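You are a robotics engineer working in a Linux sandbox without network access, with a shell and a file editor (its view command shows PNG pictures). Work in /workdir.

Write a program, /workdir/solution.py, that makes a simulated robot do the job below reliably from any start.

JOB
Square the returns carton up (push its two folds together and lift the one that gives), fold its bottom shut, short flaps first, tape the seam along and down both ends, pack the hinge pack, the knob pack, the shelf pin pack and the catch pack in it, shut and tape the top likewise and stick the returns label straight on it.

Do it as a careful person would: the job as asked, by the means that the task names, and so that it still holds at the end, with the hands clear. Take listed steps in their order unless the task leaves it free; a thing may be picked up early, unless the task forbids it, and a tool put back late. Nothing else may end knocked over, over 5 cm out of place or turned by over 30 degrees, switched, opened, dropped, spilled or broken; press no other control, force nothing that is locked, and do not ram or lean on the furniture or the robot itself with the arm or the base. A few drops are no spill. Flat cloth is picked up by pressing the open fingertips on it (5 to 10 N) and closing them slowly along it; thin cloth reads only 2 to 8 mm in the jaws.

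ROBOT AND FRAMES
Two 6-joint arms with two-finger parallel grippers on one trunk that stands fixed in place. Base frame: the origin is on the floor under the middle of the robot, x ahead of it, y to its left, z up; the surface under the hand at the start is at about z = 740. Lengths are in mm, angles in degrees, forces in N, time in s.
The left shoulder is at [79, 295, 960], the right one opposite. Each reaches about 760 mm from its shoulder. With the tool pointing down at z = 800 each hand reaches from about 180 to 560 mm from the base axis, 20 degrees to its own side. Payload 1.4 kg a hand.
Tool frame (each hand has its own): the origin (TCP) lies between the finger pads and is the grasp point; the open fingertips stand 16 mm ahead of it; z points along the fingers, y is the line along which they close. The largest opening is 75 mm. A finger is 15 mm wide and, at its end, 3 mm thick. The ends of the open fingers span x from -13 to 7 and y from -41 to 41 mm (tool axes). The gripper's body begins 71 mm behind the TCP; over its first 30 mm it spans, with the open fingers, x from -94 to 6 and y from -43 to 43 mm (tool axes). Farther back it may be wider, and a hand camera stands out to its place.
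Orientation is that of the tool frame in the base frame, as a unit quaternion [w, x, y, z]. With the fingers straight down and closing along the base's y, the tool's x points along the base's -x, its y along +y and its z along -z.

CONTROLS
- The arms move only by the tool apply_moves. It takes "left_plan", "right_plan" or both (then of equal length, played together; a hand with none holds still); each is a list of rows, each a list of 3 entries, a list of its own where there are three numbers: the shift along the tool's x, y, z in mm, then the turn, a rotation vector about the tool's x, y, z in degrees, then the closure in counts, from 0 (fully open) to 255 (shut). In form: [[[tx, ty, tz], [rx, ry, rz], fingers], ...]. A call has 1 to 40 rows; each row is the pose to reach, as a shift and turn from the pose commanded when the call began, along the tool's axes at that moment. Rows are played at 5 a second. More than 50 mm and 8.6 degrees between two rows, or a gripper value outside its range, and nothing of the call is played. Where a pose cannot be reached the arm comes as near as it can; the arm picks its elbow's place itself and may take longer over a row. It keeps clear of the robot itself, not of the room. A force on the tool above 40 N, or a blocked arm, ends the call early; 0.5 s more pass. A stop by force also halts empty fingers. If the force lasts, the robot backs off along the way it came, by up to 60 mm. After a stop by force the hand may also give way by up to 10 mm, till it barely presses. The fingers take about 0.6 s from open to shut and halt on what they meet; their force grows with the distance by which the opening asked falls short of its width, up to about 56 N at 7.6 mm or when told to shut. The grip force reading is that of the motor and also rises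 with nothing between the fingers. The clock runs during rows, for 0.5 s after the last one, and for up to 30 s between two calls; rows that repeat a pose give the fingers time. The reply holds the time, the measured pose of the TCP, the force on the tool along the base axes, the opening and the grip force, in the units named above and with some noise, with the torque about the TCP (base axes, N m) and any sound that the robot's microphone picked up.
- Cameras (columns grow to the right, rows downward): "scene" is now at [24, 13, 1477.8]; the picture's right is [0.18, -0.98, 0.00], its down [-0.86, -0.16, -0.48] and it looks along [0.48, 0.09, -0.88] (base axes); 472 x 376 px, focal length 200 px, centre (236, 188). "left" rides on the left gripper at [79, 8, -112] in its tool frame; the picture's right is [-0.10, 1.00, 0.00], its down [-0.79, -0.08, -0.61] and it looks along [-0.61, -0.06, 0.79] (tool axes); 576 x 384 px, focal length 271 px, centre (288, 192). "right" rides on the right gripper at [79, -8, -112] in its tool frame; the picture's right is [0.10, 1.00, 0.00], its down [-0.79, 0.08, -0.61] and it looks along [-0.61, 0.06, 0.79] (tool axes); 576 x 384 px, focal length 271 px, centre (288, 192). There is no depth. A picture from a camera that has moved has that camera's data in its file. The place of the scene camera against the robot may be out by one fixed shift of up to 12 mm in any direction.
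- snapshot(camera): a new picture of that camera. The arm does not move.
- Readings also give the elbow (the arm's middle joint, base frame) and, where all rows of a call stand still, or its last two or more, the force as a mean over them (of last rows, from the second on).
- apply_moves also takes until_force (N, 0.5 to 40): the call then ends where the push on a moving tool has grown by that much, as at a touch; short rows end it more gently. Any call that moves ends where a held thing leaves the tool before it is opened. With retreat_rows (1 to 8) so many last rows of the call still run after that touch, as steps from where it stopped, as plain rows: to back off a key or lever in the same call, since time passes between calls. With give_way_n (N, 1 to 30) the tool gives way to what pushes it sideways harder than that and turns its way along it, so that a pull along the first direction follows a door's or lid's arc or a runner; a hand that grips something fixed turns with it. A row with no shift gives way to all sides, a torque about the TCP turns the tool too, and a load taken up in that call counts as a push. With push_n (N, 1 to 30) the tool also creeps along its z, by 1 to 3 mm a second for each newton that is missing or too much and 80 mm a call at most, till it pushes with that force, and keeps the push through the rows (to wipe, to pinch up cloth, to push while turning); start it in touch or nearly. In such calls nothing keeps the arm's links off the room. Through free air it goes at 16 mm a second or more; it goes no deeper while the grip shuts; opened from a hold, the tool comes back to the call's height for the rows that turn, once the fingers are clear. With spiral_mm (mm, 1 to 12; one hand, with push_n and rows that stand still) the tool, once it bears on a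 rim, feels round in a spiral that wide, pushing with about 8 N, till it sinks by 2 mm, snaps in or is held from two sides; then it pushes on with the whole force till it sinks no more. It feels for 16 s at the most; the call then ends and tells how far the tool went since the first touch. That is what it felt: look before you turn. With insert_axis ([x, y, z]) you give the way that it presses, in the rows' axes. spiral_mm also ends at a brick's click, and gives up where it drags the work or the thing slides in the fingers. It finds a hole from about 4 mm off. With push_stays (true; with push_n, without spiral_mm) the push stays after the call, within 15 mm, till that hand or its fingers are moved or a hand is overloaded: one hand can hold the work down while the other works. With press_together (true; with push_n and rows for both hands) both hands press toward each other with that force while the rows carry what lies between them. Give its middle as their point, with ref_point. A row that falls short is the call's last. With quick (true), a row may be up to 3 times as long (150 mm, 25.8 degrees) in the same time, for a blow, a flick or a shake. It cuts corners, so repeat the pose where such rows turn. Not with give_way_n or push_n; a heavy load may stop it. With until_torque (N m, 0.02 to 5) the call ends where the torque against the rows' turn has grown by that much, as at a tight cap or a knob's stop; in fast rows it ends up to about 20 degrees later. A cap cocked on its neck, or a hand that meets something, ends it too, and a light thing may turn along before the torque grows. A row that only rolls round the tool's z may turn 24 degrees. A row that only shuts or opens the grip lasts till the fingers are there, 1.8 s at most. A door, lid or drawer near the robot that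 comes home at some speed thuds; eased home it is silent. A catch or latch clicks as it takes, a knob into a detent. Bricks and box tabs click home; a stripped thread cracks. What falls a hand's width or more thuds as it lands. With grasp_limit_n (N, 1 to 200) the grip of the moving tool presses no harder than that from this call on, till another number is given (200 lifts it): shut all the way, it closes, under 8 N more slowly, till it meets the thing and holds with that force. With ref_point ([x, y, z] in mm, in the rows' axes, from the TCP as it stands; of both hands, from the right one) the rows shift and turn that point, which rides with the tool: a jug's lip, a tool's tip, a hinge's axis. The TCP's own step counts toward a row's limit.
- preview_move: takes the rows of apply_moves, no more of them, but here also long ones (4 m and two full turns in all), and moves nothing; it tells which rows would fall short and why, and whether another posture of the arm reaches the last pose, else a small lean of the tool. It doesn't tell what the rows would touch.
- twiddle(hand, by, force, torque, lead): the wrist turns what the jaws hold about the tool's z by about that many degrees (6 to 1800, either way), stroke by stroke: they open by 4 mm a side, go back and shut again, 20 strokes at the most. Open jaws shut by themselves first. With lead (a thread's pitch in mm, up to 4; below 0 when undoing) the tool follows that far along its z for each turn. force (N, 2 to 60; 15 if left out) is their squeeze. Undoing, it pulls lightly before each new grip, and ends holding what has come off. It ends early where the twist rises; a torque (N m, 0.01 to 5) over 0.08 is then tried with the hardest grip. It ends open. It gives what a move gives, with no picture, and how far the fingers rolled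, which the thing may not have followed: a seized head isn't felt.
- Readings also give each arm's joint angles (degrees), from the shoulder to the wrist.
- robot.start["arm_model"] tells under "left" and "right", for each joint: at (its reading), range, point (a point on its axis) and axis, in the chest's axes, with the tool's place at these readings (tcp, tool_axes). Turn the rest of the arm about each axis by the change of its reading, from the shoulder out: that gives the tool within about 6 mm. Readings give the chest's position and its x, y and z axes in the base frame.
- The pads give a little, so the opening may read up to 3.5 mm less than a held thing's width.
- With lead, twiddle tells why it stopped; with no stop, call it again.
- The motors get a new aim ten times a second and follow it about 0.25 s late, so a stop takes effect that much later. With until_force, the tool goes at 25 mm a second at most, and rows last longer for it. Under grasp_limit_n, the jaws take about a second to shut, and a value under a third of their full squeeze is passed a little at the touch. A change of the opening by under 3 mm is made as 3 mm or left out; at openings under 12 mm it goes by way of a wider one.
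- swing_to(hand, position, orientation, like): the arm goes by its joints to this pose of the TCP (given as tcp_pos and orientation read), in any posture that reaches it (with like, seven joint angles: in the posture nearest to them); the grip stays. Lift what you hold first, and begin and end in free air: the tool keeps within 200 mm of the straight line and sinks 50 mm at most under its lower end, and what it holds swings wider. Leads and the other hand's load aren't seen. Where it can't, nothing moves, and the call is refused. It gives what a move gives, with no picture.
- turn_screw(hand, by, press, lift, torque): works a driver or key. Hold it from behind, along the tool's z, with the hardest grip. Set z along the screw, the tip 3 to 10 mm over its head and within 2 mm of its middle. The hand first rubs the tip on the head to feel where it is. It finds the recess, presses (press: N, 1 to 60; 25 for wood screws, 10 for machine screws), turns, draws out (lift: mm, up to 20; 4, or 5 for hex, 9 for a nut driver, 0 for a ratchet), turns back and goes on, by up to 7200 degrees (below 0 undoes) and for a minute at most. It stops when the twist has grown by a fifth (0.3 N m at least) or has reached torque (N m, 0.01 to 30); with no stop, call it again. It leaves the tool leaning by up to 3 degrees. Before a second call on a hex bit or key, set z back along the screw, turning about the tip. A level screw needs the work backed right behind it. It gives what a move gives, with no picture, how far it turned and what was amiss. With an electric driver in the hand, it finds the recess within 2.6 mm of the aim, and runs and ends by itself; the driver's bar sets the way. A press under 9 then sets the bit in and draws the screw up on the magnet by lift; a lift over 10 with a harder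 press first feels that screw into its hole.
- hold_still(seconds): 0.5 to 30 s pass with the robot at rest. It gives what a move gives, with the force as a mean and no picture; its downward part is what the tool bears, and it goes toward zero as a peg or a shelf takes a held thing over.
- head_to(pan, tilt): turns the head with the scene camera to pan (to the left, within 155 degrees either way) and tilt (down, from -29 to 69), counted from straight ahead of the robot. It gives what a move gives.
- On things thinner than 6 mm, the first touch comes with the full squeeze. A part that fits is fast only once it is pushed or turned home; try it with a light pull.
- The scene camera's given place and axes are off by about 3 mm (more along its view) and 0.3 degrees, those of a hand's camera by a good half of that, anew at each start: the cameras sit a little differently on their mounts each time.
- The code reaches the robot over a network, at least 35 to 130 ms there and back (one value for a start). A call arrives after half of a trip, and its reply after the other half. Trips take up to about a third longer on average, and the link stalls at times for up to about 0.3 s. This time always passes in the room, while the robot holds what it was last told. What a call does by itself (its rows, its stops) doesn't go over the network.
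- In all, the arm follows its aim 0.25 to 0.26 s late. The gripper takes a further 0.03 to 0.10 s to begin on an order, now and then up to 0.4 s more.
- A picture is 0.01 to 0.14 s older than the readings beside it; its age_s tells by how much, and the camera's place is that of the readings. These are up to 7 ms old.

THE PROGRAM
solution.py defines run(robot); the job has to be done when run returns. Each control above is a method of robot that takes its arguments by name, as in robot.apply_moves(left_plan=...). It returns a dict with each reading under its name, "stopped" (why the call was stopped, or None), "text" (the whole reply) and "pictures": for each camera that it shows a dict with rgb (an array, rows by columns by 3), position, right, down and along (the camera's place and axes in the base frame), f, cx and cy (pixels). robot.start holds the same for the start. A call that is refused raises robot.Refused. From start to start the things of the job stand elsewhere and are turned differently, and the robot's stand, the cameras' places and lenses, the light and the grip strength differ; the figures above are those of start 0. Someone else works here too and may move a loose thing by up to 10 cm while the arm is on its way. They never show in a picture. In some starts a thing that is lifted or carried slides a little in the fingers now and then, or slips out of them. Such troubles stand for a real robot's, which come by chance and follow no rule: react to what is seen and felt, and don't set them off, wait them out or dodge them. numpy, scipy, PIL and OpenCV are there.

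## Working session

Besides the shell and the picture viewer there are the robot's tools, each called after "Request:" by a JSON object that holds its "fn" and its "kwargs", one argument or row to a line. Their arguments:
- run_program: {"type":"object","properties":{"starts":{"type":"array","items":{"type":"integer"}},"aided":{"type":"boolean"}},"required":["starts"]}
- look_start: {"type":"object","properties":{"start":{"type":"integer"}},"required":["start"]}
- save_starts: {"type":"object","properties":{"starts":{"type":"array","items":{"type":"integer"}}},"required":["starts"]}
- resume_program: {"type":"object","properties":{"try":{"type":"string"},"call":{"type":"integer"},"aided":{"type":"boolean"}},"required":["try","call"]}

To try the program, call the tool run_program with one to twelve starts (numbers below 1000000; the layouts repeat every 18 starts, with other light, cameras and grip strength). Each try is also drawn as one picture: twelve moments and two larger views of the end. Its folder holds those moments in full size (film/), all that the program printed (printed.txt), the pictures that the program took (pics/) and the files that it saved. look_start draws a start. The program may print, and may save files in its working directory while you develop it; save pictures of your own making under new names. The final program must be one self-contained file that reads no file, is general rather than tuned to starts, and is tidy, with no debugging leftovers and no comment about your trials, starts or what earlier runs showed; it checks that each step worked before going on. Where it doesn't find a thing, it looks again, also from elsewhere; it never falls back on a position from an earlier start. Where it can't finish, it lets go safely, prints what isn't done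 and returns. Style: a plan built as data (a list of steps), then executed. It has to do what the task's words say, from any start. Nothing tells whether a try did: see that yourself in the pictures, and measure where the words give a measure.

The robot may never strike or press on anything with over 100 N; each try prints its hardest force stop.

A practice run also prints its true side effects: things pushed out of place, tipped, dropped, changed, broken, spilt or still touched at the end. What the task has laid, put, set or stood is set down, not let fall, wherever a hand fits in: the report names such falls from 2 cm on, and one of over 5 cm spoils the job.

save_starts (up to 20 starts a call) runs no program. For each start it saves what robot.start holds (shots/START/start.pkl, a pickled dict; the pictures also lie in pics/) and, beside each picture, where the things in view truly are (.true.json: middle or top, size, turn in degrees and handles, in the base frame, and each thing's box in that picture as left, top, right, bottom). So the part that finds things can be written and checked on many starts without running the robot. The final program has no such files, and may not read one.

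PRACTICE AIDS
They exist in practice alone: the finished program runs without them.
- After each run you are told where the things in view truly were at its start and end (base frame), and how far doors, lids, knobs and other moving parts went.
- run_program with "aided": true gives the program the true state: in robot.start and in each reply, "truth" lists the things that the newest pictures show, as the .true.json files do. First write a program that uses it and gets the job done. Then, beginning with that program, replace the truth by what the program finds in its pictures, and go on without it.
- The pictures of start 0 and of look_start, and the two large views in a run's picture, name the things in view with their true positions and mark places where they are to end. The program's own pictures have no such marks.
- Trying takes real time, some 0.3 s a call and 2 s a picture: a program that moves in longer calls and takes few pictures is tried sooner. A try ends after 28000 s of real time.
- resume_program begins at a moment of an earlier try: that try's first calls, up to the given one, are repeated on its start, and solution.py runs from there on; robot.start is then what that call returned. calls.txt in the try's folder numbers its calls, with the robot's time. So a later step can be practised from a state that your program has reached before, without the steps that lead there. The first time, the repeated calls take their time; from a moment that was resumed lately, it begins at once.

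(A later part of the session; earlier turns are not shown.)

```bash
cd /workdir; sed -n 1,400p src/i_steps.py
```

```text
from h_look import *


# ---------------------------------------------------------------- the steps of the job

def leaning(toward, deg, side):
    """The tool points down, its tip leaning toward a direction; the fingers close along side."""
    return axes(-Z * cosd(deg) + unit(toward) * sind(deg), side)


RAMP, RAMP_POINT = unit((1, 0, 1)), vec(-31, 0, -6)
TIP_CORNERS = np.array([(x, y, 16.0) for x in (-8, 7) for y in (-3, 3)])


def touching(spot, normal, R):
    """Tool poses that put the shut fingertips on a spot of a face."""
    depth = -(((TIP_CORNERS - TIP) @ np.swapaxes(R, -1, -2)) @ normal).min(axis=-1)
    return placed(TIP, spot + depth[..., None] * normal, R)


def slant(R, normal):
    """The angle between the fingers and the way into a face."""
    return np.degrees(np.arccos(np.clip(-R[..., 2] @ normal, -1, 1)))


FINGER_EDGES = np.vstack([line((a, y * 3, 16), (b, y * 14, -20), 13) for a, b in ((-8, -45), (7, 9)) for y in (1, -1)])


def press(flap, angle, reach=58.0):
    """Poses, their costs and the force with which shut fingers push on a flap's face, or hook over its edge."""
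    points = (FINGER_EDGES - TIP) @ np.swapaxes(flap.R.T @ ATTITUDES, -1, -2)
    over = points[..., 0] < Carton.FLAP - reach
    depth = -np.where(over, points[..., 2], 0).min(axis=1)
    good = (depth < 28) & (slant(ATTITUDES, flap.R[:, 2]) < 115)
    R, depth = ATTITUDES[good], depth[good]
    poses = placed(TIP, flap @ (vec(reach, 0, 2) + depth[:, None] * Z), R)
    force = -flap.R[:, 2] * np.interp(angle, (0, 40), (100, 320)) / reach
    return poses, slant(R, flap.R[:, 2]) ** 2 / 400, force


def wedge(flap, angle):
    """The same for the slanted backs of the fingers bearing down on its edge, which pins the carton to the table."""
    inward = flap.R[:, 0] * sind(angle) - flap.R[:, 2] * cosd(angle)
    ramp, best = ATTITUDES @ RAMP, min(22, 72 - angle)
    slope = atan2d(ramp[:, 2], ramp @ inward)
    good = (np.abs(slope - best) < 10) & (ramp @ inward > 0.6)
    R, ramp, slope = ATTITUDES[good], ramp[good], slope[good, None]
    normal = Z * cosd(slope) - inward * sind(slope)
    edge = flap @ (X * Carton.FLAP) + Z * Carton.FLAP * (1 - cosd(min(angle, 0)))
    lift = 9 * np.abs((R[..., 1] * normal).sum(-1, keepdims=True)) + 1
    cost = (slope[:, 0] - best) ** 2 / 20 + 20 * (ramp @ flap.R[:, 1]) ** 2 + 20 * R[:, 2, 1] ** 2
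    return placed(RAMP_POINT, edge + normal * lift, R), cost, inward * 1.6 - Z * 3.5


def rest_angle(folded):
    """Where a flap springs back to."""
    return 0.65 * (folded - 15)


def hover(pose):
    """The shift to where the tool waits over a pose, clear of the trunk."""
    return Z * 60 + X * np.maximum(0, 240 - pose.p[..., :1])


def grasp(poses, cost, blocks, thing):
    """The stage of taking or leaving a thing from above."""
    wide_trunk, up = Block(TRUNK[0].pose, 2 * TRUNK[0].half + 26), hover(poses[:])
    return Stage(poses, cost, blocks + [wide_trunk], thing.width + 16, shifts=[Z * 28, Z * 14 + up / 2, up], leeway=5)


HEEL = vec(7, 3, 16)


def fold_stop(off=0, up=0, force=0, down=0):
    """The left fingers as a stop for the flat carton's fold that stays down, in the frame of the table under it."""
    pose = placed(HEEL, (-195 - off, -27, up), rot(X, 27) @ leaning(X, 35, -X))
    return Way(pose, 0, X * force - Z * down, HEEL * (1, -1, 1))


def fold_lift(angle, off=0, up=0, force=0, down=0):
    """The right fingers as they push the other fold and lift it through the angle."""
    edge, spot = vec(-1, 7.5, 16), vec(30 + off + 160 * cosd(angle), -25, 3.5 + up + 160 * sind(angle))
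    push = -force * vec(cosd(0.42 * angle), 0, sind(0.42 * angle)) - Z * down
    return Way(placed(edge, spot, leaning(-X, np.interp(angle, (20, 88), (35, 15)), -X)), 9, push, edge)


def gun_grip(facing, lean):
    """The tool's pose on the gun's handle, with the camera toward the roll or away from it."""
    return Pose(vec(-68, -18.5, -2) + np.multiply.outer(facing, 16 * X), rot(Y, -lean) @ rot(Z, 180 * facing) @ DOWN)


WORK_GRIP = gun_grip(1, 5)


def at_roller(s, z, tilt):
    """The gun's pose on the carton that has the roller at s along the seam and at height z, the handle tilted ahead."""
    return placed(Gun.ROLLER, (s, 0, z), rot(Y, -tilt) @ np.column_stack([-Z, X, -Y]))


# Where each pack goes (along and across the seam), the end it is held by, the tool's lean on it, and its tilt.
SLOTS = {"hinge pack": (56, 40, -1, 12, 24), "knob pack": (-34, 43, 1, -7, 24),
         "shelf pin pack": (57, -23, -1, 13, 0), "catch pack": (-28, -23, 1, -4, -2)}


WORK_SPACE = box((420, -200, 800), (300, 500, 300))
FLAT = box((0, 0, 12), (384, 268, 0)).balls(20)


class Job(Eyes):
    def __init__(self, robot):
        super().__init__(robot)
        self.homes = {}

    def crowding(self, balls, *without):
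        """The cost of each set of balls for coming close to the things on the table."""
        return strain(90, clearance(balls, self.blocks(self.table, *without)) - 4)

    def overhang(self, points):
        """The cost of each point for lying near the table's edge."""
        top = self.table.looks()[0]
        return strain(90, (top.half - np.abs(top.pose.inv() @ points))[..., :2].min(axis=-1))

    def both_to(self, poses, gap=0):
        if clearance(self.left.outline(poses[self.left], gap), [], self.right.outline()) < 30:
            self.aside(self.right)
        self.travel(self.left, poses[self.left], gap, rest=0)
        self.travel(self.right, poses[self.right], gap)

    # ------------------------------------------------------------ picking and placing

    def pick(self, hand, thing, pose):
        """Takes the thing up with the tool in the pose. Returns how far it has slipped."""
        gap = min(75, thing.width + 28)
        poses = pose + np.outer((0, 0.5, 1), hover(pose))
        if Stage(poses, 0, self.blocks(thing, self.table), gap).clearance(hand, hand.arm.inverse(poses[:])[0]).min() < 12:
            gap = thing.width + 16
        self.travel(hand, pose + hover(pose), gap)
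        pose, = self.confirm(thing, pose)
        self.go(hand, pose + hover(pose), pose + Z * 28, pose, step=11, rest=2)
        self.go(hand, Way(gap=0), rest=3, grasp_limit_n=thing.squeeze)
        if abs(hand.gap + 2 - thing.width) > 6:
            raise Failure(f"the {hand.name} hand has missed the {thing.name}")
        thing.rest = thing.pose
        self.homes.setdefault(thing.name, thing.pose)
        hand.hold(thing, thing.pose.inv() @ pose)
        self.go(hand, pose + Z * 20, pose + hover(pose), step=11, rest=2)
        return self.check_grip(hand)

    def release(self, hand, path):
        """Lowers the held thing along the path of tool poses, lets go of it, and goes back."""
        thing = hand.thing
        self.go(hand, *path[:-1], path[-1] + Z * 8, step=10, rest=1)
        hand.let_go()
        thing.pose = path[-1] @ hand.grip.inv()
        self.go(hand, path[-1], step=3, rest=2)
        self.go(hand, Way(gap=thing.width + 8 + 20 * (thing is self.gun)), rest=3, grasp_limit_n=200)
        self.go(hand, *path[-2::-1], step=14, rest=1)

    def put(self, hand, place):
        self.travel(hand, place @ hand.grip + hover(place @ hand.grip))
        self.check_grip(hand)
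        pose = place @ hand.grip
        self.release(hand, [pose + hover(pose), pose + Z * 28, pose])

    # ------------------------------------------------------------ the tape gun

    def move_gun(self, places, cost):
        """Lays the gun at the best of the places."""
        gun, best = self.gun, np.argsort(cost)[:60]
        index, facing, lean = grid(best, (0, 1), (0, 10, 20))
        index, grips = index.astype(int), gun_grip(facing, np.where(facing, 5, 25) + lean)
        stages = [grasp(poses @ grips, (cost[index] + lean / 5) / 2, self.blocks(gun), gun) for poses in (gun.pose, places[index])]
        hand, (start, end) = self.plan_grip(stages, "move the tape gun", [self.right])
        place = end @ start.inv() @ gun.pose
        self.pick(hand, gun, start)
        self.put(hand, place)
        self.look(gun)
        if max(gun.pose.distance(place)) > 15:
            raise Failure("the tape gun does not lie where it should")

    def park_gun(self):
        """Lays the gun clear of the work, and turned so that it can be taken up for taping."""
        gun = self.gun
        x, y, yaw = grid(range(280, 600, 10), range(-720, -440, 10), range(-130, 71, 10))
        places = level(x, y, gun.pose.p[2], yaw)
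        cost = self.overhang(places @ gun.balance + Z) + self.overhang(places @ gun.balance - 20 * X)
        cost += ((x - 350) ** 2 + (y + 640) ** 2) / 3000
        cost += np.maximum(0, 130 - WORK_SPACE.gaps(carried(places, gun.at(Pose()).balls(60))).min(axis=1)) ** 2 / 400
        cost = rate(self.right, [Stage(places @ WORK_GRIP, cost, self.blocks(gun), 50, shifts=[Z * 60],
                                       load=gun.at(WORK_GRIP.inv() + Z * -10).balls(60))])
        self.move_gun(places, cost)

    def return_gun(self):
        """Lays the gun back where it was, or as near as the carton lets it."""
        gun, home = self.gun, self.homes[self.gun.name]
        x, y, turn = grid(range(-24, 25, 8), range(-24, 25, 8), range(-15, 16, 5))
        places = level(home.p[0] + x, home.p[1] + y, home.p[2], home.yaw + turn)
        balls = carried(places, gun.at(Pose()).balls() + (0, 0, 0, 6))
        if self.crowding(balls, gun).min() > 15:
            self.push_away()
        self.move_gun(places, self.crowding(balls, gun) + (x ** 2 + y ** 2) / 100 + turn ** 2 / 50)

    def push_away(self):
        """Slides the finished carton to the left."""
        x, y, yaw = grid(range(360, 451, 10), range(-160, -79, 10), (-94, -90, -86))
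        places = level(x, y, self.carton.pose.p[2], yaw)
        cost = self.crowding(carried(places, box((0, 0, 0), (330, 180, 100)).balls(30)), self.carton)
        self.turn(places[(cost + (x - 410) ** 2 / 300 + (y + 100) ** 2 / 100).argmin()], air=0)

    # ------------------------------------------------------------ squaring

    def flat_place(self):
        """The frame of the table under the flat carton."""
        return level(*self.carton.sheared(88).pose.p[:2], TABLE, self.carton.pose.yaw)

    def squaring_place(self, *without, bother=8):
        """The best place to square the flat carton and to stand it up from, and its cost. Moving it costs bother."""
        now, blocks = self.flat_place(), self.blocks(self.carton, *without)
        x, y, yaw = np.column_stack([(*now.p[:2], now.yaw), grid(range(370, 461, 10), range(-270, -139, 10), range(-102, -85, 4))])
        places = level(x, y, TABLE, yaw)
        cost = (x - 415) ** 2 / 200 + (y + 200) ** 2 / 600 + (yaw + 92) ** 2 / 30 + bother * (np.arange(len(x)) > 0)
        cost += np.maximum(0, 395 - x + 2 * (yaw + 90)) ** 2 / 6
        cost += self.crowding(carried(places, FLAT), self.carton, *without) + self.overhang(places @ (-70 * Y))
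        for hand, ways in ((self.right, [fold_lift(2, 10, 10), fold_lift(2, 10, 40), fold_lift(86), fold_lift(136, 12)]),
                           (self.left, [fold_stop(14, 10), fold_stop(-12, 10), fold_stop(48, 160)])):
            cost = rate(hand, [Stage(places @ way.pose, cost / len(ways), blocks, way.gap, leeway=3) for way in ways])
        return places[cost.argmin()], cost.min()

    def make_room(self):
        """Moves packs to the left as long as they hinder the squaring."""
        packs = list(self.packs.values())
        ideal, least = self.squaring_place(*packs)
        while packs and self.squaring_place()[1] > least + 25:
            packs.sort(key=lambda pack: -norm(pack.pose.p - ideal @ (-150 * X)))
            x, y, yaw = grid(range(280, 541, 20), range(140, 381, 20), range(-90, 90, 30))
            places = level(x, y, packs[-1].pose.p[2], yaw)
            self.carry(packs.pop(), places, (x - 380) ** 2 / 2000 + (y - 220) ** 2 / 2000)

    def slide_way(self, goal):
        """The flat carton's next place on its way to the goal, clear of the other things."""
        now = self.flat_place()
        x, y, yaw = np.column_stack([(*goal.p[:2], goal.yaw), grid(range(340, 481, 20), range(-320, -99, 20), now.yaw + np.arange(-45, 46, 15))])
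        vias, cost = level(x, y, TABLE, yaw), np.zeros(len(x))
        wanted = min(12, clearance(carried(now, FLAT), self.blocks(self.table, self.carton)) - 1)
        for end in (now, goal):
            shift, turn = end.p - vias.p, wrap(end.yaw - yaw)
            cost += np.hypot(norm(shift), 2 * turn) + 10 * (norm(shift) > 1)
            for part in np.linspace(0, 1, 7)[:-1]:
                balls = carried(Pose(vias.p + part * shift, rot(Z, yaw + part * turn)), FLAT)
                cost += 30 * np.maximum(0, wanted - clearance(balls, self.blocks(self.table, self.carton)))
        cost[1:] += 1e4 * (np.hypot(norm(vias.p - now.p), 2 * wrap(yaw - now.yaw)) < 30)[1:]
        via = vias[cost.argmin()]
        return now.toward(via, min(1, 45 / (now.distance(via)[1] + 1e-6)))

    def slide(self, press=11.0):
        """Slides the flat carton under both hands' fingertips to where there is room to square it."""
        self.look(self.carton)
        for count in range(8):
            now, (goal, cost) = self.flat_place(), self.squaring_place(bother=8 + 5 * count)
            if cost >= 1e3:
                raise Failure("there is no room to square the carton up")
            if max(now.distance(goal)) < 1 or self.carton.lean < 75:
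                return
            end = self.slide_way(goal)
            frames = [now.toward(end, part) for part in np.linspace(0, 1, 4)]
            across = frames[1].R.T @ Y
            spot = across / np.abs(across / (150, 100, 1)).max()
            R, paths = ATTITUDES[slant(ATTITUDES, Z) < 40], {}
            for hand in self.hands:
                stages = [Stage(touching(frame @ (12 * Z - hand.arm.side * spot), Z, R), slant(R, Z) ** 2 / 300,
                                self.blocks(self.carton), shifts=[Z * 40]) for frame in frames]
                paths[hand] = self.plan(hand, stages, "slide the carton", smooth=4)
            self.both_to({hand: path[0] + Z * 40 for hand, path in paths.items()})
            self.confirm(self.carton)
            self.move({hand: [path[0] + Z * 10, Way(path[0], push=-press * Z, at=TIP)] for hand, path in paths.items()},
                      step=8, rest=2)
            self.move({hand: [Way(pose, push=press * (0.35 * unit(pose @ TIP - path[0] @ TIP) - Z), at=TIP) for pose in path[1:]]
                       for hand, path in paths.items()}, step=8, rest=2)
            for _ in range(2):
                lags = {hand: (hand.aim.pose @ TIP - hand.pose() @ TIP) * (1, 1, 0) for hand in paths}
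                self.move({hand: [Way(push=hand.aim.push + lag * min(0.4, 4 / (norm(lag) + 1e-6)), at=TIP)]
                           for hand, lag in lags.items()}, step=4, rest=1)
            self.move({hand: [Way(path[-1]), path[-1] + Z * 50] for hand, path in paths.items()}, step=12, rest=1)
            self.carton.pose = end @ now.inv() @ self.carton.pose
            self.look(self.carton)
            if max(self.flat_place().distance(end)) > 20:
                press = min(press + 4, 23)
        raise Failure("the flat carton does not slide")

    def square(self, shift=12):
        """Pushes the two folds together, lifts the one that gives, and bends it beyond square so that it stays."""
        left, right, carton = self.left, self.right, self.carton

        def play(stops, lifts, **options):
            self.move({hand: [way.within(frame) for way in ways]
                       for hand, frame, ways in ((left, place + floor, stops), (right, place, lifts)) if ways}, **options)

        if carton.lean < 25:
            return
        place, floor, start = self.flat_place(), 0, 2 if carton.lean > 83 else 90 - carton.lean
        self.travel(left, place @ fold_stop(12, 45).pose, 0, rest=0)
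        self.travel(right, place @ fold_lift(start, 10, 40).pose, 9)
        place, = self.confirm(carton, place)
        carton.guesses = [carton.sheared(lean) for lean in (88, 75, 60, 45, 30, 10)]
        play([fold_stop(9, 20)], [fold_lift(start, 10, 20)], rest=1)
        play([fold_stop(9, 5), fold_stop(9, 5, 0, 12)], [fold_lift(start, 10, 5), fold_lift(start, 10, -4)], step=5, rest=2)
        gap, side, height = place.inv() @ (left.pose() @ HEEL) - fold_stop().pose @ HEEL
        place, floor = place @ Pose(X * gap), place.R @ vec(0, side, height)
        self.watch(f"floor {gap:.1f} {side:.1f} {height:.1f}")
        play([fold_stop(0, 0, 0, 6), fold_stop(0, 0, 6, 5)], [fold_lift(start, -4, -3), fold_lift(start, 0, -3, 9)], step=4, rest=2)
        for angle, force in ((8, 14), (8, 22), (14, 18), (25, 13), (40, 9), (55, 6), (70, 5), (86, 4)):
            if angle > start + 5:
                play([fold_stop(0, 0, 0.8 * force, 3)], [fold_lift(angle, 0, 0, force)], step=6, rest=1)
                self.watch(angle)
        play([fold_stop(-shift, 1.5, 3)] * 3,
             [fold_lift(86, shift, 0, 4), fold_lift(95, shift, -1, 3, 1), fold_lift(105, shift, -2, 2, 4)], step=10, rest=1)
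        play([fold_stop(25 - shift, 5), fold_stop(60 - shift, 160), fold_stop(120 - shift, 200)], None)
        play(None, [fold_lift(angle, shift, -2, 0, 5) for angle in np.linspace(105, 136, 6)], step=8, rest=10)
        self.watch(136)
        play(None, [fold_lift(angle, shift, -1) for angle in np.linspace(136, 100, 7)]
             + [fold_lift(90, shift, 4), fold_lift(80, shift, 8), fold_lift(70, shift, 15), fold_lift(70, shift + 15, 60)],
             step=10, rest=1)
        carton.pose, carton.lean = place @ Pose((shift - 78, 0, 84), rot(X, 90)), 0
        self.look(carton)
        if carton.lean > 25:
            raise Failure("the carton has not stayed square")

    # ------------------------------------------------------------ turning and moving the carton

    def work_place(self, height, bother=15):
        """Where the standing carton can be folded and taped. Moving it there costs bother."""
        now = self.carton.pose
        x, y, yaw = np.column_stack([(*now.p[:2], now.yaw), grid(range(400, 451, 10), range(-220, -99, 10), range(-94, -69, 4))])
        places = level(x, y, TABLE + height, yaw)
        cost = (x - 430) ** 2 / 100 + (y + 122) ** 2 / 300 + (yaw + 85) ** 2 / 20
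        cost[0] += -bother if now.R[2, 2] > 0.9 else 1e3
        cost += self.crowding(carried(places, box((0, 15, 40 - height / 2), (260, 220, 80 + height)).balls(30)), self.carton)
        stations = (165, -14, 3), (126, 65, 3), (-10, 64, 30), (-80, 63, 84), (-126, -20, 85), (-175, 10, 40)
        stages = [Stage(places @ at_roller(*station) @ WORK_GRIP, cost / 6, self.blocks(self.carton, self.table), 20,
                        shifts=[-18 * X], load=self.gun.at(WORK_GRIP.inv()).balls(40)) for station in stations]
        return places[rate(self.right, stages).argmin()]

    def stand_up(self, goal=None):
        """Takes the lying carton by the flap on top of its near end and stands it at the goal with that end up."""
        carton, key, goal = self.carton, (1, Carton.LONG, 1), goal or self.work_place(134)
        if carton.pose.R[2, 2] > 0.9:
            return
        hinge, yaw = carton.pose.inv() @ carton.flap(*key).p, carton.pose.yaw
        start, foot = carton.pose @ hinge, goal @ (0, -82, TABLE - goal.p[2])
        first, along, slew, side = grid((0, 10, 20, 30), range(-60, 61, 20), range(-80, 81, 10), (1, -1))
        path = [(placed(hinge, point, rot(Z, yaw) @ rot(X, 90 - angle)), bend) for point, angle, bend in (
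            (start + Z * 8, 2, -first), (start + Z * 50, 17, -0.7 * first), (vec(*start[:2], TABLE + 250), 45, -0.4 * first - 3))]
        path += [(goal.turned(goal.R[:, 0], tilt, foot) + Z * up, bend)
                 for tilt, up, bend in ((14, 24, -15), (13, 2, -15), (7, 0, -11), (0, 0, -6))]
        grips = placed(TIP, (Carton.FLAP - 24) * X + along[:, None] * Y, rot(Z, slew) @ axes(-X, side[:, None] * Z))
        stages = [Stage(twin.flap(*key, bend) @ grips, 0, self.blocks(carton) + twin.blocks(key), leeway=8)
                  for pose, bend in path for twin in [carton.at(pose)]]
        beside = stages[0].poses + Z * (start[2] - stages[0].poses.p[:, 2:])
        stages = [Stage(beside + carton.pose.R[:, 2] * 34, 0, self.blocks(), 54, leeway=3),
                  Stage(beside, first ** 2 / 60 + along ** 2 / 300 + slew ** 2 / 600, self.blocks(), 54, leeway=8), *stages,
                  Stage(stages[-1].poses + Z * 60, 0, self.blocks(carton) + carton.at(goal).blocks(), 40)]
        self.aside()
        hand, poses = self.plan_grip(stages, "stand the carton up")
        self.travel(hand, poses[0], 54)
        poses[1:4] = self.confirm(carton, *poses[1:4])
        carton.guesses = [carton.at(carton.pose), carton.at(goal)]
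        self.go(hand, poses[1], step=12, rest=2)
        self.go(hand, Way(gap=24), Way(poses[2], 0), step=6, rest=4)
        self.watch("pinched")
        hand.weight, hand.weight_at = 1.9, np.zeros(3)
        self.go(hand, *poses[3:6], step=14, turn=5, rest=3)
        self.watch("up")
        hand.let_go()
        for pose in poses[6:9]:
            self.go(hand, pose, step=6, turn=4, rest=2)
            self.watch("down")
        self.go(hand, Way(gap=40), rest=4)
        self.go(hand, poses[9], step=15, rest=1)
        carton.pose = goal
        carton.fold(Carton.SHORT, 0), carton.fold(Carton.LONG, 0)
        self.look(carton)
        if carton.pose.R[2, 2] < 0.9:
            raise Failure("the carton has not stood up")

    def plan_turn(self, goal, air, squeeze=12.0):
        """The carton's poses on its way to the goal, and the paths of the fingertips that hold it by its end walls.

        The left hand's two spread fingertips turn it; the right hand's shut ones are the pivot."""
        left, right, carton = self.left, self.right, self.carton
        start, axis, gap = carton.pose, vec(0, 0, -4), 50
        corners = start.inv() @ carton.balls(1000)[:, :3]
        frames = [start.toward(goal, part, axis) for part in np.linspace(0, 1, 9)]
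        frames = [start, *[frame + Z * (TABLE + air - (frame @ corners)[:, 2].min()) for frame in frames], goal]
        if max(self.crowding(carton.at(frame).balls(), carton) for frame in frames[3:]) >= 1e3:
            raise Failure("there is no room to turn the carton")
        scenes = [self.blocks(carton) + carton.at(frame).blocks() for frame in frames]

        def stages(sign, R, cost, gap, rigid):
            for k, (frame, blocks) in enumerate(zip(frames, scenes)):
                out, turned = sign * frame.R[:, 0], (frame.R if rigid else rot(Z, frame.yaw)) @ R
```

```bash
cd /workdir; sed -n 400,830p src/i_steps.py
```

```text
                out, turned = sign * frame.R[:, 0], (frame.R if rigid else rot(Z, frame.yaw)) @ R
                yield Stage(touching(frame @ (axis + X * sign * 114), out, turned), cost, blocks, gap,
                            shifts=[out * 25] * (k in (0, len(frames) - 1)))

        lean = np.arange(-45, 46, 5)
        drives = [list(stages(-1, rot(X, roll) @ axes(X, Y) @ rot(Y, lean), lean ** 2 / 100 + 10 * sind(roll) ** 2, gap, True))
                  for roll in range(0, 360, 15)]
        drive = self.plan(left, min(drives, key=lambda option: choose(left, option)[1]), "turn the carton", smooth=3)
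        R = rot(Z, -start.yaw) @ ATTITUDES
        R = R[slant(R, X) < 55]
        pivot = self.plan(right, list(stages(1, R, slant(R, X) ** 2 / 100, 0, False)), "turn the carton", smooth=12)
        return frames, {hand: [Way(pose, gap, -sign * squeeze * frame.R[:, 0], TIP) for pose, frame in zip(poses, frames)]
                        for hand, poses, gap, sign in ((left, drive, gap, -1), (right, pivot, 0, 1))}

    def turn(self, goal, air=20):
        """Takes the carton to the goal between the hands, and lets go at once if it does not come along."""
        carton, (frames, paths) = self.carton, self.plan_turn(goal, air)

        def loose(index, *offs):
            return {hand: [Way(path[index].pose - unit(path[index].push) * off, at=TIP) for off in offs]
                    for hand, path in paths.items()}

        for hand, ways in loose(0, 25).items():
            self.travel(hand, ways[0].pose, paths[hand][0].gap, rest=1)
        change, = self.confirm(carton, Pose())
        paths = {hand: [way.within(change) for way in path] for hand, path in paths.items()}
        carton.guesses = [carton.at(carton.pose), carton.at(goal), carton.at(goal + X * 100)]
        self.move(loose(0, 10), rest=2)
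        self.move({hand: loose(0, 0)[hand] + path[:1] for hand, path in paths.items()}, step=6, rest=2)
        for k in range(1, len(frames)):
            self.move({hand: path[k:k + 1] for hand, path in paths.items()}, step=10, turn=5, rest=1)
            if not self.follows(carton.at(change @ frames[k])):
                break
        self.move(loose(k, 0, 25), step=12, rest=1)
        carton.pose = change @ goal
        if k < len(frames) - 1:
            self.aside()
        self.look(carton)
        if carton.pose.distance(goal)[1] > 60:
            raise Failure("the carton has not turned")

    def turn_over(self):
        """Lays the carton on its side, and stands it up again on its taped bottom."""
        carton = self.carton
        if carton.taped and carton.pose.R[2, 2] > 0.5:
            self.turn(level(410, -180, TABLE + 84, -86) @ Pose(R=rot(X, -90)))
        if carton.taped:
            carton.flip()
        self.stand_up(level(385, -230, TABLE + 55, -88))

    def shift(self, height):
        """Moves the carton to where it can be shut: by its short flaps, as long as these stand up."""
        carton, folded = self.carton, self.carton.folded(Carton.SHORT) > 15
        goal = self.work_place(height, 30 if folded else 15)
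        if max(carton.pose.distance(goal)) < 6 or carton.taped:
            return
        if folded:
            return self.turn(goal, air=10)
        frames = [carton.pose, carton.pose + Z * 14, carton.pose.toward(goal, 0.5) + Z * 14, goal + Z * 14, goal]
        bend, slew, face = grid((0, -12, -24), range(-80, 81, 10), (1, -1))
        grips = placed(TIP, (Carton.FLAP - 26) * X, rot(Z, slew) @ axes(-X, face[:, None] * Z))
        paths = {}
        for hand in self.hands:
            key = 1, Carton.SHORT, hand.arm.side
            stages = [Stage(twin.flap(*key, bend) @ grips, bend ** 2 / 200 + slew ** 2 / 2000,
                            self.blocks(carton) + twin.blocks(key), 40 * loose, shifts=[Z * 45] * loose)
                      for twin, loose in zip(map(carton.at, frames), (1, 0, 0, 0, 1))]
            paths[hand] = self.plan_grip(stages, "move the carton", [hand])[1]
        self.both_to({hand: path[0] + Z * 45 for hand, path in paths.items()}, 50)
        for path, pose in zip(paths.values(), self.confirm(carton, *[path[0] for path in paths.values()])):
            path[0] = pose
        self.move({hand: path[:1] for hand, path in paths.items()}, step=10, rest=2)
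        self.move({hand: [Way(gap=0)] for hand in paths}, rest=4)
        self.watch("pinched")
        self.move({hand: [Way(pose, push=4 * Z) for pose in path[1:4]] for hand, path in paths.items()}, step=8, rest=2)
        self.watch("lifted")
        self.move({hand: path[4:] for hand, path in paths.items()}, step=5, rest=2)
        self.move({hand: [Way(gap=30)] for hand in paths}, rest=3)
        self.move({hand: [path[4] + Z * 45] for hand, path in paths.items()}, step=12, rest=1)
        carton.pose = goal
        self.look(carton)
        if max(carton.pose.distance(goal)) > 20:
            raise Failure("the carton has not come along")

    # ------------------------------------------------------------ packing

    def pack_grips(self, pack, pose):
        """The right hand's two poses on a pack that lies so, which suit its place in the carton."""
        length, _, height = pack.size
        end, lean = SLOTS[pack.name][2:4]
        return pose @ Pose(R=rot(Z, (0, 180))) @ Pose((end * (length / 2 - 14), 0, height / 2 - 3),
                                                      rot(Z, 180) @ DOWN @ rot(Y, lean))

    def takes(self, pack, places):
        """The cost for the right hand of taking the pack from each of the places, in each of its two grips."""
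        grips = self.pack_grips(pack, places[:, None])
        stage = grasp(Pose(grips.p.reshape(-1, 3), grips[:].R.reshape(-1, 3, 3)), 0, self.blocks(pack), pack)
        return stage.poses, rate(self.right, [stage])

    def carry(self, pack, places, cost):
        """Sets the pack down at the best of the places."""
        cost = cost + self.crowding(carried(places, pack.at(Pose()).balls() + (0, 0, 0, 22)), pack) + self.overhang(places.p - 30 * X)
        index, turn, end, along, lean = grid(np.argsort(cost)[:40], (0, 180), (0, 180), (-12, 0, 12), range(-30, 46, 15))
        index = index.astype(int)
        grips = Pose(along[:, None] * X + Z * (pack.size[2] / 2 - 3), rot(Z, end) @ DOWN @ rot(Y, -lean))
        places = places[index] @ Pose(R=rot(Z, turn))
        stages = [grasp(pack.pose @ grips, cost[index] + lean ** 2 / 400 + along ** 2 / 100, self.blocks(pack), pack),
                  grasp(places @ grips, 0, self.blocks(pack), pack)]
        hand, (start, end) = self.plan_grip(stages, f"move the {pack.name}")
        place = end @ start.inv() @ pack.pose
        self.aside(self.other(hand))
        self.pick(hand, pack, start)
        self.put(hand, place)
        self.look(pack)

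    def bring(self, pack):
        """Has the pack set down where the right hand can take it."""
        x, y, yaw = grid(range(300, 461, 20), range(-80, 81, 20), range(-90, 90, 15))
        places = level(x, y, pack.pose.p[2], yaw)
        self.carry(pack, places, 4 * self.takes(pack, places)[1].reshape(-1, 2).min(axis=1) + (x - 380) ** 2 / 3000)

    def stow(self, name):
        hand, pack, carton = self.right, self.packs[name], self.carton
        if pack not in self.things:
            return
        if self.takes(pack, pack.pose[None])[1].min() > 25:
            self.bring(pack)
        self.aside(self.left)
        poses, cost = self.takes(pack, pack.pose[None])
        if max(self.pick(hand, pack, poses[cost.argmin()])) > 10:
            raise Failure(f"the {name} has slipped")
        upright = Pose((-8, 0, 175), rot(Z, 180) @ DOWN @ rot(Y, 8))
        self.travel(hand, carton.pose @ upright)
        self.check_grip(hand)
        self.confirm(carton)
        x, y, _, _, tilt = SLOTS[name]
        _, width, height = pack.size
        low = height / 2 * cosd(tilt) + width / 2 * abs(sind(tilt))
        end = self.pack_grips(pack, Pose((x, y, low - 47), rot(X, tilt)))[0]
        slope = Z - Y * 0.7 * sind(tilt)
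        path = [upright, upright.toward(end + slope * 100, 0.55), end + slope * 60, end + Z * 20, end]
        self.release(hand, [carton.pose @ pose for pose in path])
        pack.pose = carton.pose @ Pose((x, y + 0.25 * tilt, height / 2 - 47))
        if not self.glance(pack) and not self.sees_inside(pack):
            self.seek(pack)
            raise Failure(f"the {name} is not in the carton")
        self.things.remove(pack)

    # ------------------------------------------------------------ folding flaps

    def flap_path(self, hand, kind, side, angles, back, contact, beside=None):
        """Waypoints for the shut fingers as they fold a flap of the upper end through the angles."""
        carton, stages, forces = self.carton, [], []
        beyond = Block(carton.pose @ Pose((-hand.arm.side * (205, 250)[kind], 0, 300)), (400, 900, 400))
        for k, angle in enumerate(angles):
            twin = carton.at(carton.pose)
            twin.fold(kind, max(angle, carton.angles[1, kind, side]))
            poses, cost, force = contact(twin.flap(1, kind, side, angle), angle)
            others = beside and self.other(hand).outline(beside[k].pose, 0)
            stages.append(Stage(poses, cost, self.blocks(carton) + twin.blocks() + [beyond] * (not beside), 0, others,
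                                shifts=[Z * 35] * (angle == back)))
            forces.append(force * (k > 1))
        return [Way(pose, 0, force, TIP) for pose, force in zip(self.plan(hand, stages, "fold the flaps"), forces)]

    def stroke(self, kind, angles, back, contact, rest, least):
        """Both hands push a pair of flaps through the angles, come back to one of them, and lift off."""
        if self.carton.folded(kind) >= least:
            return
        side = (-1, 1)[kind]
        first = self.flap_path(self.left, kind, side, angles, back, contact)
        paths = {self.left: first, self.right: self.flap_path(self.right, kind, -side, angles, back, contact, first)}
        self.both_to({hand: path[0].pose for hand, path in paths.items()})
        change, = self.confirm(self.carton, Pose())
        paths = {hand: [way.within(change) for way in path] for hand, path in paths.items()}
        for k in range(1, len(angles)):
            self.move({hand: path[k:k + 1] for hand, path in paths.items()}, step=10, rest=1)
            self.watch(angles[k])
        k = angles.index(back)
        self.move({hand: [Way(way.pose, at=TIP) for way in path[:k - 1:-1]] + [path[k].pose + Z * 35]
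                   for hand, path in paths.items()}, step=10, rest=1)
        self.carton.fold(kind, rest)
        self.look_at_flaps()
        if self.carton.folded(kind) < least:
            raise Failure("a flap has not stayed folded")

    def tip_short(self):
        self.stroke(Carton.SHORT, (-20, 0, 22, 44, 66), 22, wedge, 30, 16)

    def fold_short(self, over):
        self.stroke(Carton.SHORT, (12, 33, 55, 80, 100, 118, over), 80, press, rest_angle(over), 60)

    def straddle(self, hand, kind, spots, twin, others=None):
        """The pose in which the open fingertips hold a pair of flaps down, best at the first of the spots."""
        carton = self.carton
        index, lean, slew, flip = grid(range(len(spots)), range(-70, 71, 5), (-10, -5, 0, 5, 10), (1, -1))
        R = rot(Z, slew + 90 * kind - 90) @ rot(Y, lean) @ axes(-Z, flip[:, None] * Y)
        top = np.column_stack([np.array(spots)[index.astype(int)], np.full(len(index), (51, 55)[kind])])
        poses = carton.pose @ touching(top, Z, R)
        blocks = self.blocks(carton) + twin.blocks(*[(1, k, side) for k in {0, kind} for side in (1, -1)])
        stage = Stage(poses, index + slew ** 2 / 20 + lean ** 2 / 400, blocks, 75, others, shifts=[Z * (45, 70)[kind]])
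        return self.plan(hand, [stage], "hold the flaps down")[0]

    def plan_swing(self, side, angles, hands=None, others=None):
        """A hand and its poses that pinch a long flap and turn it through the angles and back to its rest."""
        carton, key = self.carton, (1, Carton.LONG, side)
        out, along, slew, face = grid((48, 58), (-84, -60, -30, 0, 30, 60, 84), range(-110, 111, 10), (1, -1))
        grips = placed(TIP, out[:, None] * X + along[:, None] * Y, rot(Z, slew) @ axes(-X, face[:, None] * Z))
        blocks = self.blocks(carton) + carton.blocks(key)
        stages = []
        for k, angle in enumerate([*angles, rest_angle(angles[-1])]):
            poses, loose = carton.flap(*key, angle) @ grips, k in (0, len(angles))
            open_end = np.minimum((Carton.FLAP - out) / np.maximum(cosd(slew), 0.01),
                                  (108 - along * np.sign(slew)) / np.maximum(np.abs(sind(slew)), 0.01))
            stages.append(Stage(poses, (open_end - 24) ** 2 / 200, blocks, (4, 36)[loose], others if k < 3 else None,
                                shifts=[-50 * poses.R[..., 2]] * loose))
        return self.plan_grip(stages, "fold a long flap", hands)

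    def fold_long(self, side):
        """Pinches a long flap and folds it in. For the first, the other hand holds the short flaps down."""
        carton, holder, key = self.carton, self.right, (1, Carton.LONG, side)
        angles = (carton.angles[key], 22, 45, 60, 74)
        if angles[0] >= 20:
            return
        if side == 1:
            twin = carton.at(carton.pose)
            twin.angles[key] = 45
            hold = self.straddle(holder, Carton.SHORT, [(0, y) for y in (-10, 0, -20, 10, -30, 20)], twin)
            hand, poses = self.plan_swing(side, angles, [self.left], holder.outline(hold, 75))
            self.aside(hand)
            self.travel(holder, hold + Z * 45, 75)
            hold, *poses = self.confirm(carton, hold, *poses)
            self.go(holder, hold - Z * 10, step=10, rest=2)
            self.watch("held")
        else:
            hand, poses = self.plan_swing(side, angles)
            self.aside(self.other(hand))
        self.travel(hand, poses[0] @ Pose(-50 * Z), 40)
        if side != 1:
            poses = self.confirm(carton, *poses)
        self.go(hand, poses[0], step=12, rest=2)
        self.go(hand, Way(gap=0), rest=4)
        self.watch("pinched")
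        self.go(hand, *poses[1:3], step=8, turn=5, rest=2)
        self.watch(45)
        if side == 1:
            self.go(holder, hold + Z * 35, step=15)
            self.aside(holder)
        self.go(hand, *poses[3:5], step=8, turn=5, rest=2)
        self.watch(74)
        self.go(hand, poses[3], poses[5], step=10, rest=1)
        self.go(hand, Way(gap=36), rest=3)
        self.go(hand, poses[5] @ Pose(-50 * Z), step=15, rest=1)
        carton.angles[key] = rest_angle(angles[-1])
        carton.fold(Carton.SHORT, 85)
        self.look_at_flaps()
        if carton.angles[key] < 20:
            raise Failure("a long flap has not stayed folded")

    def crease_long(self):
        self.stroke(Carton.LONG, (8, 32, 52, 72, 91), 52, press, 47, 40)

    # ------------------------------------------------------------ taping

    def gun_at(self, *station):
        return self.carton.pose @ at_roller(*station[:3]) @ self.right.grip

    def roll(self, *stations):
        """Runs the roller through stations (s, z, tilt, push along the seam, push up), and sees that it gets to each."""
        hand, bias = self.right, np.zeros(3)
        at = hand.grip.inv() @ Gun.ROLLER
        for s, z, tilt, along, up in stations:
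            pose, push = self.gun_at(s, z, tilt), self.carton.pose.R @ vec(along, 0, up)
            free = np.eye(3) - np.outer(push, push) / (push @ push + 1e-9)
            for _ in range(4):
                self.go(hand, Way(pose + free @ bias, 0, push, at), step=9, turn=4, rest=1)
                lag = free @ (pose @ at - hand.pose() @ at)
                self.watch("roll")
                bias = free @ bias + 0.7 * lag * min(1, 15 / (norm(lag) + 1e-9))
                if norm(lag) < 8:
                    break
            if norm(lag) > 16:
                raise Failure("the tape gun is stuck")

    def swept(self, *stations):
        return np.vstack([self.right.outline(self.gun_at(*station)) for station in stations])

    def pin(self, hand, spots, others):
        """The pose in which the shut fingers bear down on one of the spots on the shut carton."""
        R = ATTITUDES[slant(ATTITUDES, Z) < 52]
        index, spot = grid(range(len(R)), range(len(spots))).astype(int)
        top = np.column_stack([spots, np.full(len(spots), 55)])
        stage = Stage(self.carton.pose @ touching(top[spot], Z, R[index]), slant(R[index], Z) ** 2 / 600,
                      self.blocks(), 0, others, shifts=[Z * 25])
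        return self.plan(hand, [stage], "hold the carton", keep=600)[0]

    def tape(self):
        """Rolls one strip up the right end, along the seam and down the left end, while the left hand holds the carton."""
        left, right, carton, gun = self.left, self.right, self.carton, self.gun
        if carton.taped:
            return
        self.aside(left)
        if max(self.pick(right, gun, gun.pose @ WORK_GRIP)) > 8:
            raise Failure("the tape gun has slipped")
        twin = carton.at(carton.pose)
        twin.fold(Carton.LONG, 90)
        hold = self.straddle(left, Carton.LONG, [(x, 0) for x in (-70, -60, -80, -50)], twin, self.swept((30, 67, 3)))
        self.travel(left, hold + Z * 70, 75)
        hold, = self.confirm(carton, hold)
        self.go(left, hold + Z * 40, Way(hold + Z * 15, push=-8 * Z, at=TIP), Way(hold, push=-18 * Z, at=TIP),
                step=8, rest=2)
        carton.fold(Carton.LONG, 90)
        self.travel(right, self.gun_at(165, -14, 3))
        self.glance(carton)
        self.check_grip(right)
        self.roll((140, -14, 3, 0, 0), (126, -14, 3, -7, 0), (126, 42, 3, -7, 0), (128, 70, 3, -1, 0), (108, 69, 3, 0, 0),
                  (100, 66, 3, 0, -8), (40, 66, 3, 0, -9))
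        self.go(left, Way(hold), hold + Z * 50, step=12)
        self.aside(left)
        self.roll((-10, 64, 30, 0, -9), (-50, 63, 60, 0, -8), (-80, 63, 84, 0, -8))
        last = [(-104, 63, 85, 0, -8), (-110, 66, 85, 0, -1), (-140, 66, 85, 0, 0), (-140, 36, 85, 0, 0),
                (-126, 36, 85, 6, 0), (-126, -20, 85, 6, 0)]
        pin = self.pin(left, grid((-90, -60, -30, 0, 30, 60, 90), (-66, -45, 66)).T, self.swept((-80, 67, 84), *last))
        self.travel(left, pin + Z * 25, 0)
        self.go(left, pin, Way(pin, push=-16 * Z, at=TIP), step=8, rest=1)
        self.roll(*last)
        self.go(right, self.gun_at(-130, -14, 85), step=9, rest=1)
        self.go(left, Way(pin), pin + Z * 25, step=12)
        self.aside(left)
        self.go(right, *[self.gun_at(*station) for station in ((-140, -14, 55), (-175, 10, 40), (-175, 100, 30))],
                step=15, turn=6, rest=1)
        self.put(right, gun.rest)
        self.inspect_tape()

    def inspect_tape(self):
        carton = self.carton
        carton.fold(Carton.SHORT, 90), carton.fold(Carton.LONG, 90)
        self.aside()
        with contextlib.suppress(Moved):
            self.look(carton)
        carton.fold(Carton.SHORT, 90), carton.fold(Carton.LONG, 90)
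        bare = self.bare_of_tape()
        if bare:
            raise Failure("there is no tape on the " + " and the ".join(bare))
        carton.taped = True

    # ------------------------------------------------------------ the label

    def label_place(self):
        """Where the label belongs: on the near half of the top."""
        return self.carton.pose @ Pose((0, -39, 55), rot(Z, -90)) @ Pose(-Label.mark)

    def label_holds(self, grip):
        """The left hand's poses as it lays the label, far end first, and backs off."""
        stations = ((40, 25, 0, 30), (40, 25, 0, 8), (40, 25, 0, 0), (25, 27, 0, 0), (12, 30, 0, 0), (4, 30, 0, 0),
                    (4, 30, 26, 4), (4, 30, 60, 45))
        return [self.label_place() @ Pose((0, 100 - 100 * cosd(chord) - back, 100 * sind(chord) + up), rot(X, -tilt)) @ grip
                for chord, tilt, back, up in stations]

    def label_at(self, pose):
        """Whether the scene camera sees the label lying so."""
        label = Label("label", pose)
        found, shown = likeness(self.picture("scene"), label.looks()[0].balls(8)[:, :3], label.colour)
        return found.sum() > 0.4 * shown.sum() > 0

    def take_label(self):
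        hand, offered = self.left, Feeder.LABEL.pose @ Pose(-Label.mark)
        if hand.thing or self.label_at(self.label_place()):
            return
        if not self.label_at(self.feeder.pose @ offered):
            self.look(self.feeder)
        tilt, slew, face = grid((15, 20, 25, 30), range(-60, 61, 10), (1, -1))
        grips, back = placed(TIP, (0, 0, 0), rot(Z, slew) @ axes(Y, face[:, None] * Z)), -self.feeder.pose.R[:, 1]
        start = self.feeder.pose @ offered @ Pose(R=rot(X, -tilt)) @ grips
        stages = [Stage(start, tilt / 10 + slew ** 2 / 200, self.blocks(self.feeder), 30, shifts=[back * 40, Z * 80])]
        stages += [Stage(poses, 0, self.blocks(self.carton)) for poses in self.label_holds(grips)]
        _, (start, laying, *_) = self.plan_grip(stages, "take the label", [hand])
        self.travel(hand, start + back * 40, 30)
        start, = self.confirm(self.feeder, start)
        self.go(hand, start, step=8, rest=2)
        grip, now = self.label_holds(Pose())[0].inv() @ laying, hand.pose()
        miss = self.feeder.pose.R.T @ (now @ TIP - start @ TIP) * (1, 1, 0)
        grip = grip.turned(Z, rotvec(now.R @ start.R.T)[2], grip @ TIP) + miss
        self.go(hand, Way(gap=0), rest=4)
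        self.go(hand, start + Z * 10 + back * 5, start + Z * 35 + back * 20, start + Z * 80 + back * 30, step=7, rest=1)
        hand.hold(Label("label", Pose()), grip)
        self.travel(hand, self.label_holds(grip)[0], without=[self.carton])
        if self.label_at(self.feeder.pose @ offered):
            hand.let_go()
            raise Failure("the label has stayed on the feeder")

    def stick_label(self):
        """Lays the label down, holds it with the right fingertips while the left ones slip out, and presses it on."""
        left, right, carton = self.left, self.right, self.carton
        if not left.thing:
            return
        holds, miss = self.label_holds(left.grip), np.zeros(3)
        self.travel(left, holds[0], without=[carton])
        holds = self.confirm(carton, *holds)
        for pose in holds[1:2] + holds[1:6]:
            self.go(left, pose - miss, step=5, rest=2)
            self.watch(f"miss {left.pose().p - pose.p}")
            miss += 0.7 * (left.pose() @ TIP - pose @ TIP) * (1, 1, 0)
        left.let_go()
        pin = self.pin(right, [(12, -39)], left.outline())
        self.travel(right, pin + Z * 25, 0)
        self.go(right, pin, Way(pin, push=-14 * Z, at=TIP), step=8, rest=1)
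        self.go(left, Way(gap=12), rest=3)
        self.go(left, holds[6] - miss, step=4, rest=2)
        self.go(left, holds[7], step=10)
        self.aside(left)
        self.go(right, Way(pin), pin + Z * 14, step=10)
        for along in (26, -12, -50):
            spot = pin + carton.pose.R[:, 0] * along
            self.go(right, spot + Z * 14, spot, Way(spot, push=-12 * Z, at=TIP), step=8, rest=2)
            self.go(right, Way(spot), spot + Z * 14, step=10)
        self.go(right, spot + Z * 40)

    def inspect_label(self):
        self.aside()
        self.look(self.carton)
        label = Label("label", self.label_place())
        label.turn = 30
        found, share = hunt(label, [self.picture("scene")], [], label.pose @ label.mark, 40)
        place = self.label_place().inv() @ found.pose
        self.watch(f"label {share:.2f} {place @ label.mark - label.mark} {place.yaw:.1f}")
        if share < label.sure or abs(place.yaw) > 10:
            raise Failure("the label is not seen to lie straight on the carton")

    def watch(self, tag):
        pass
```

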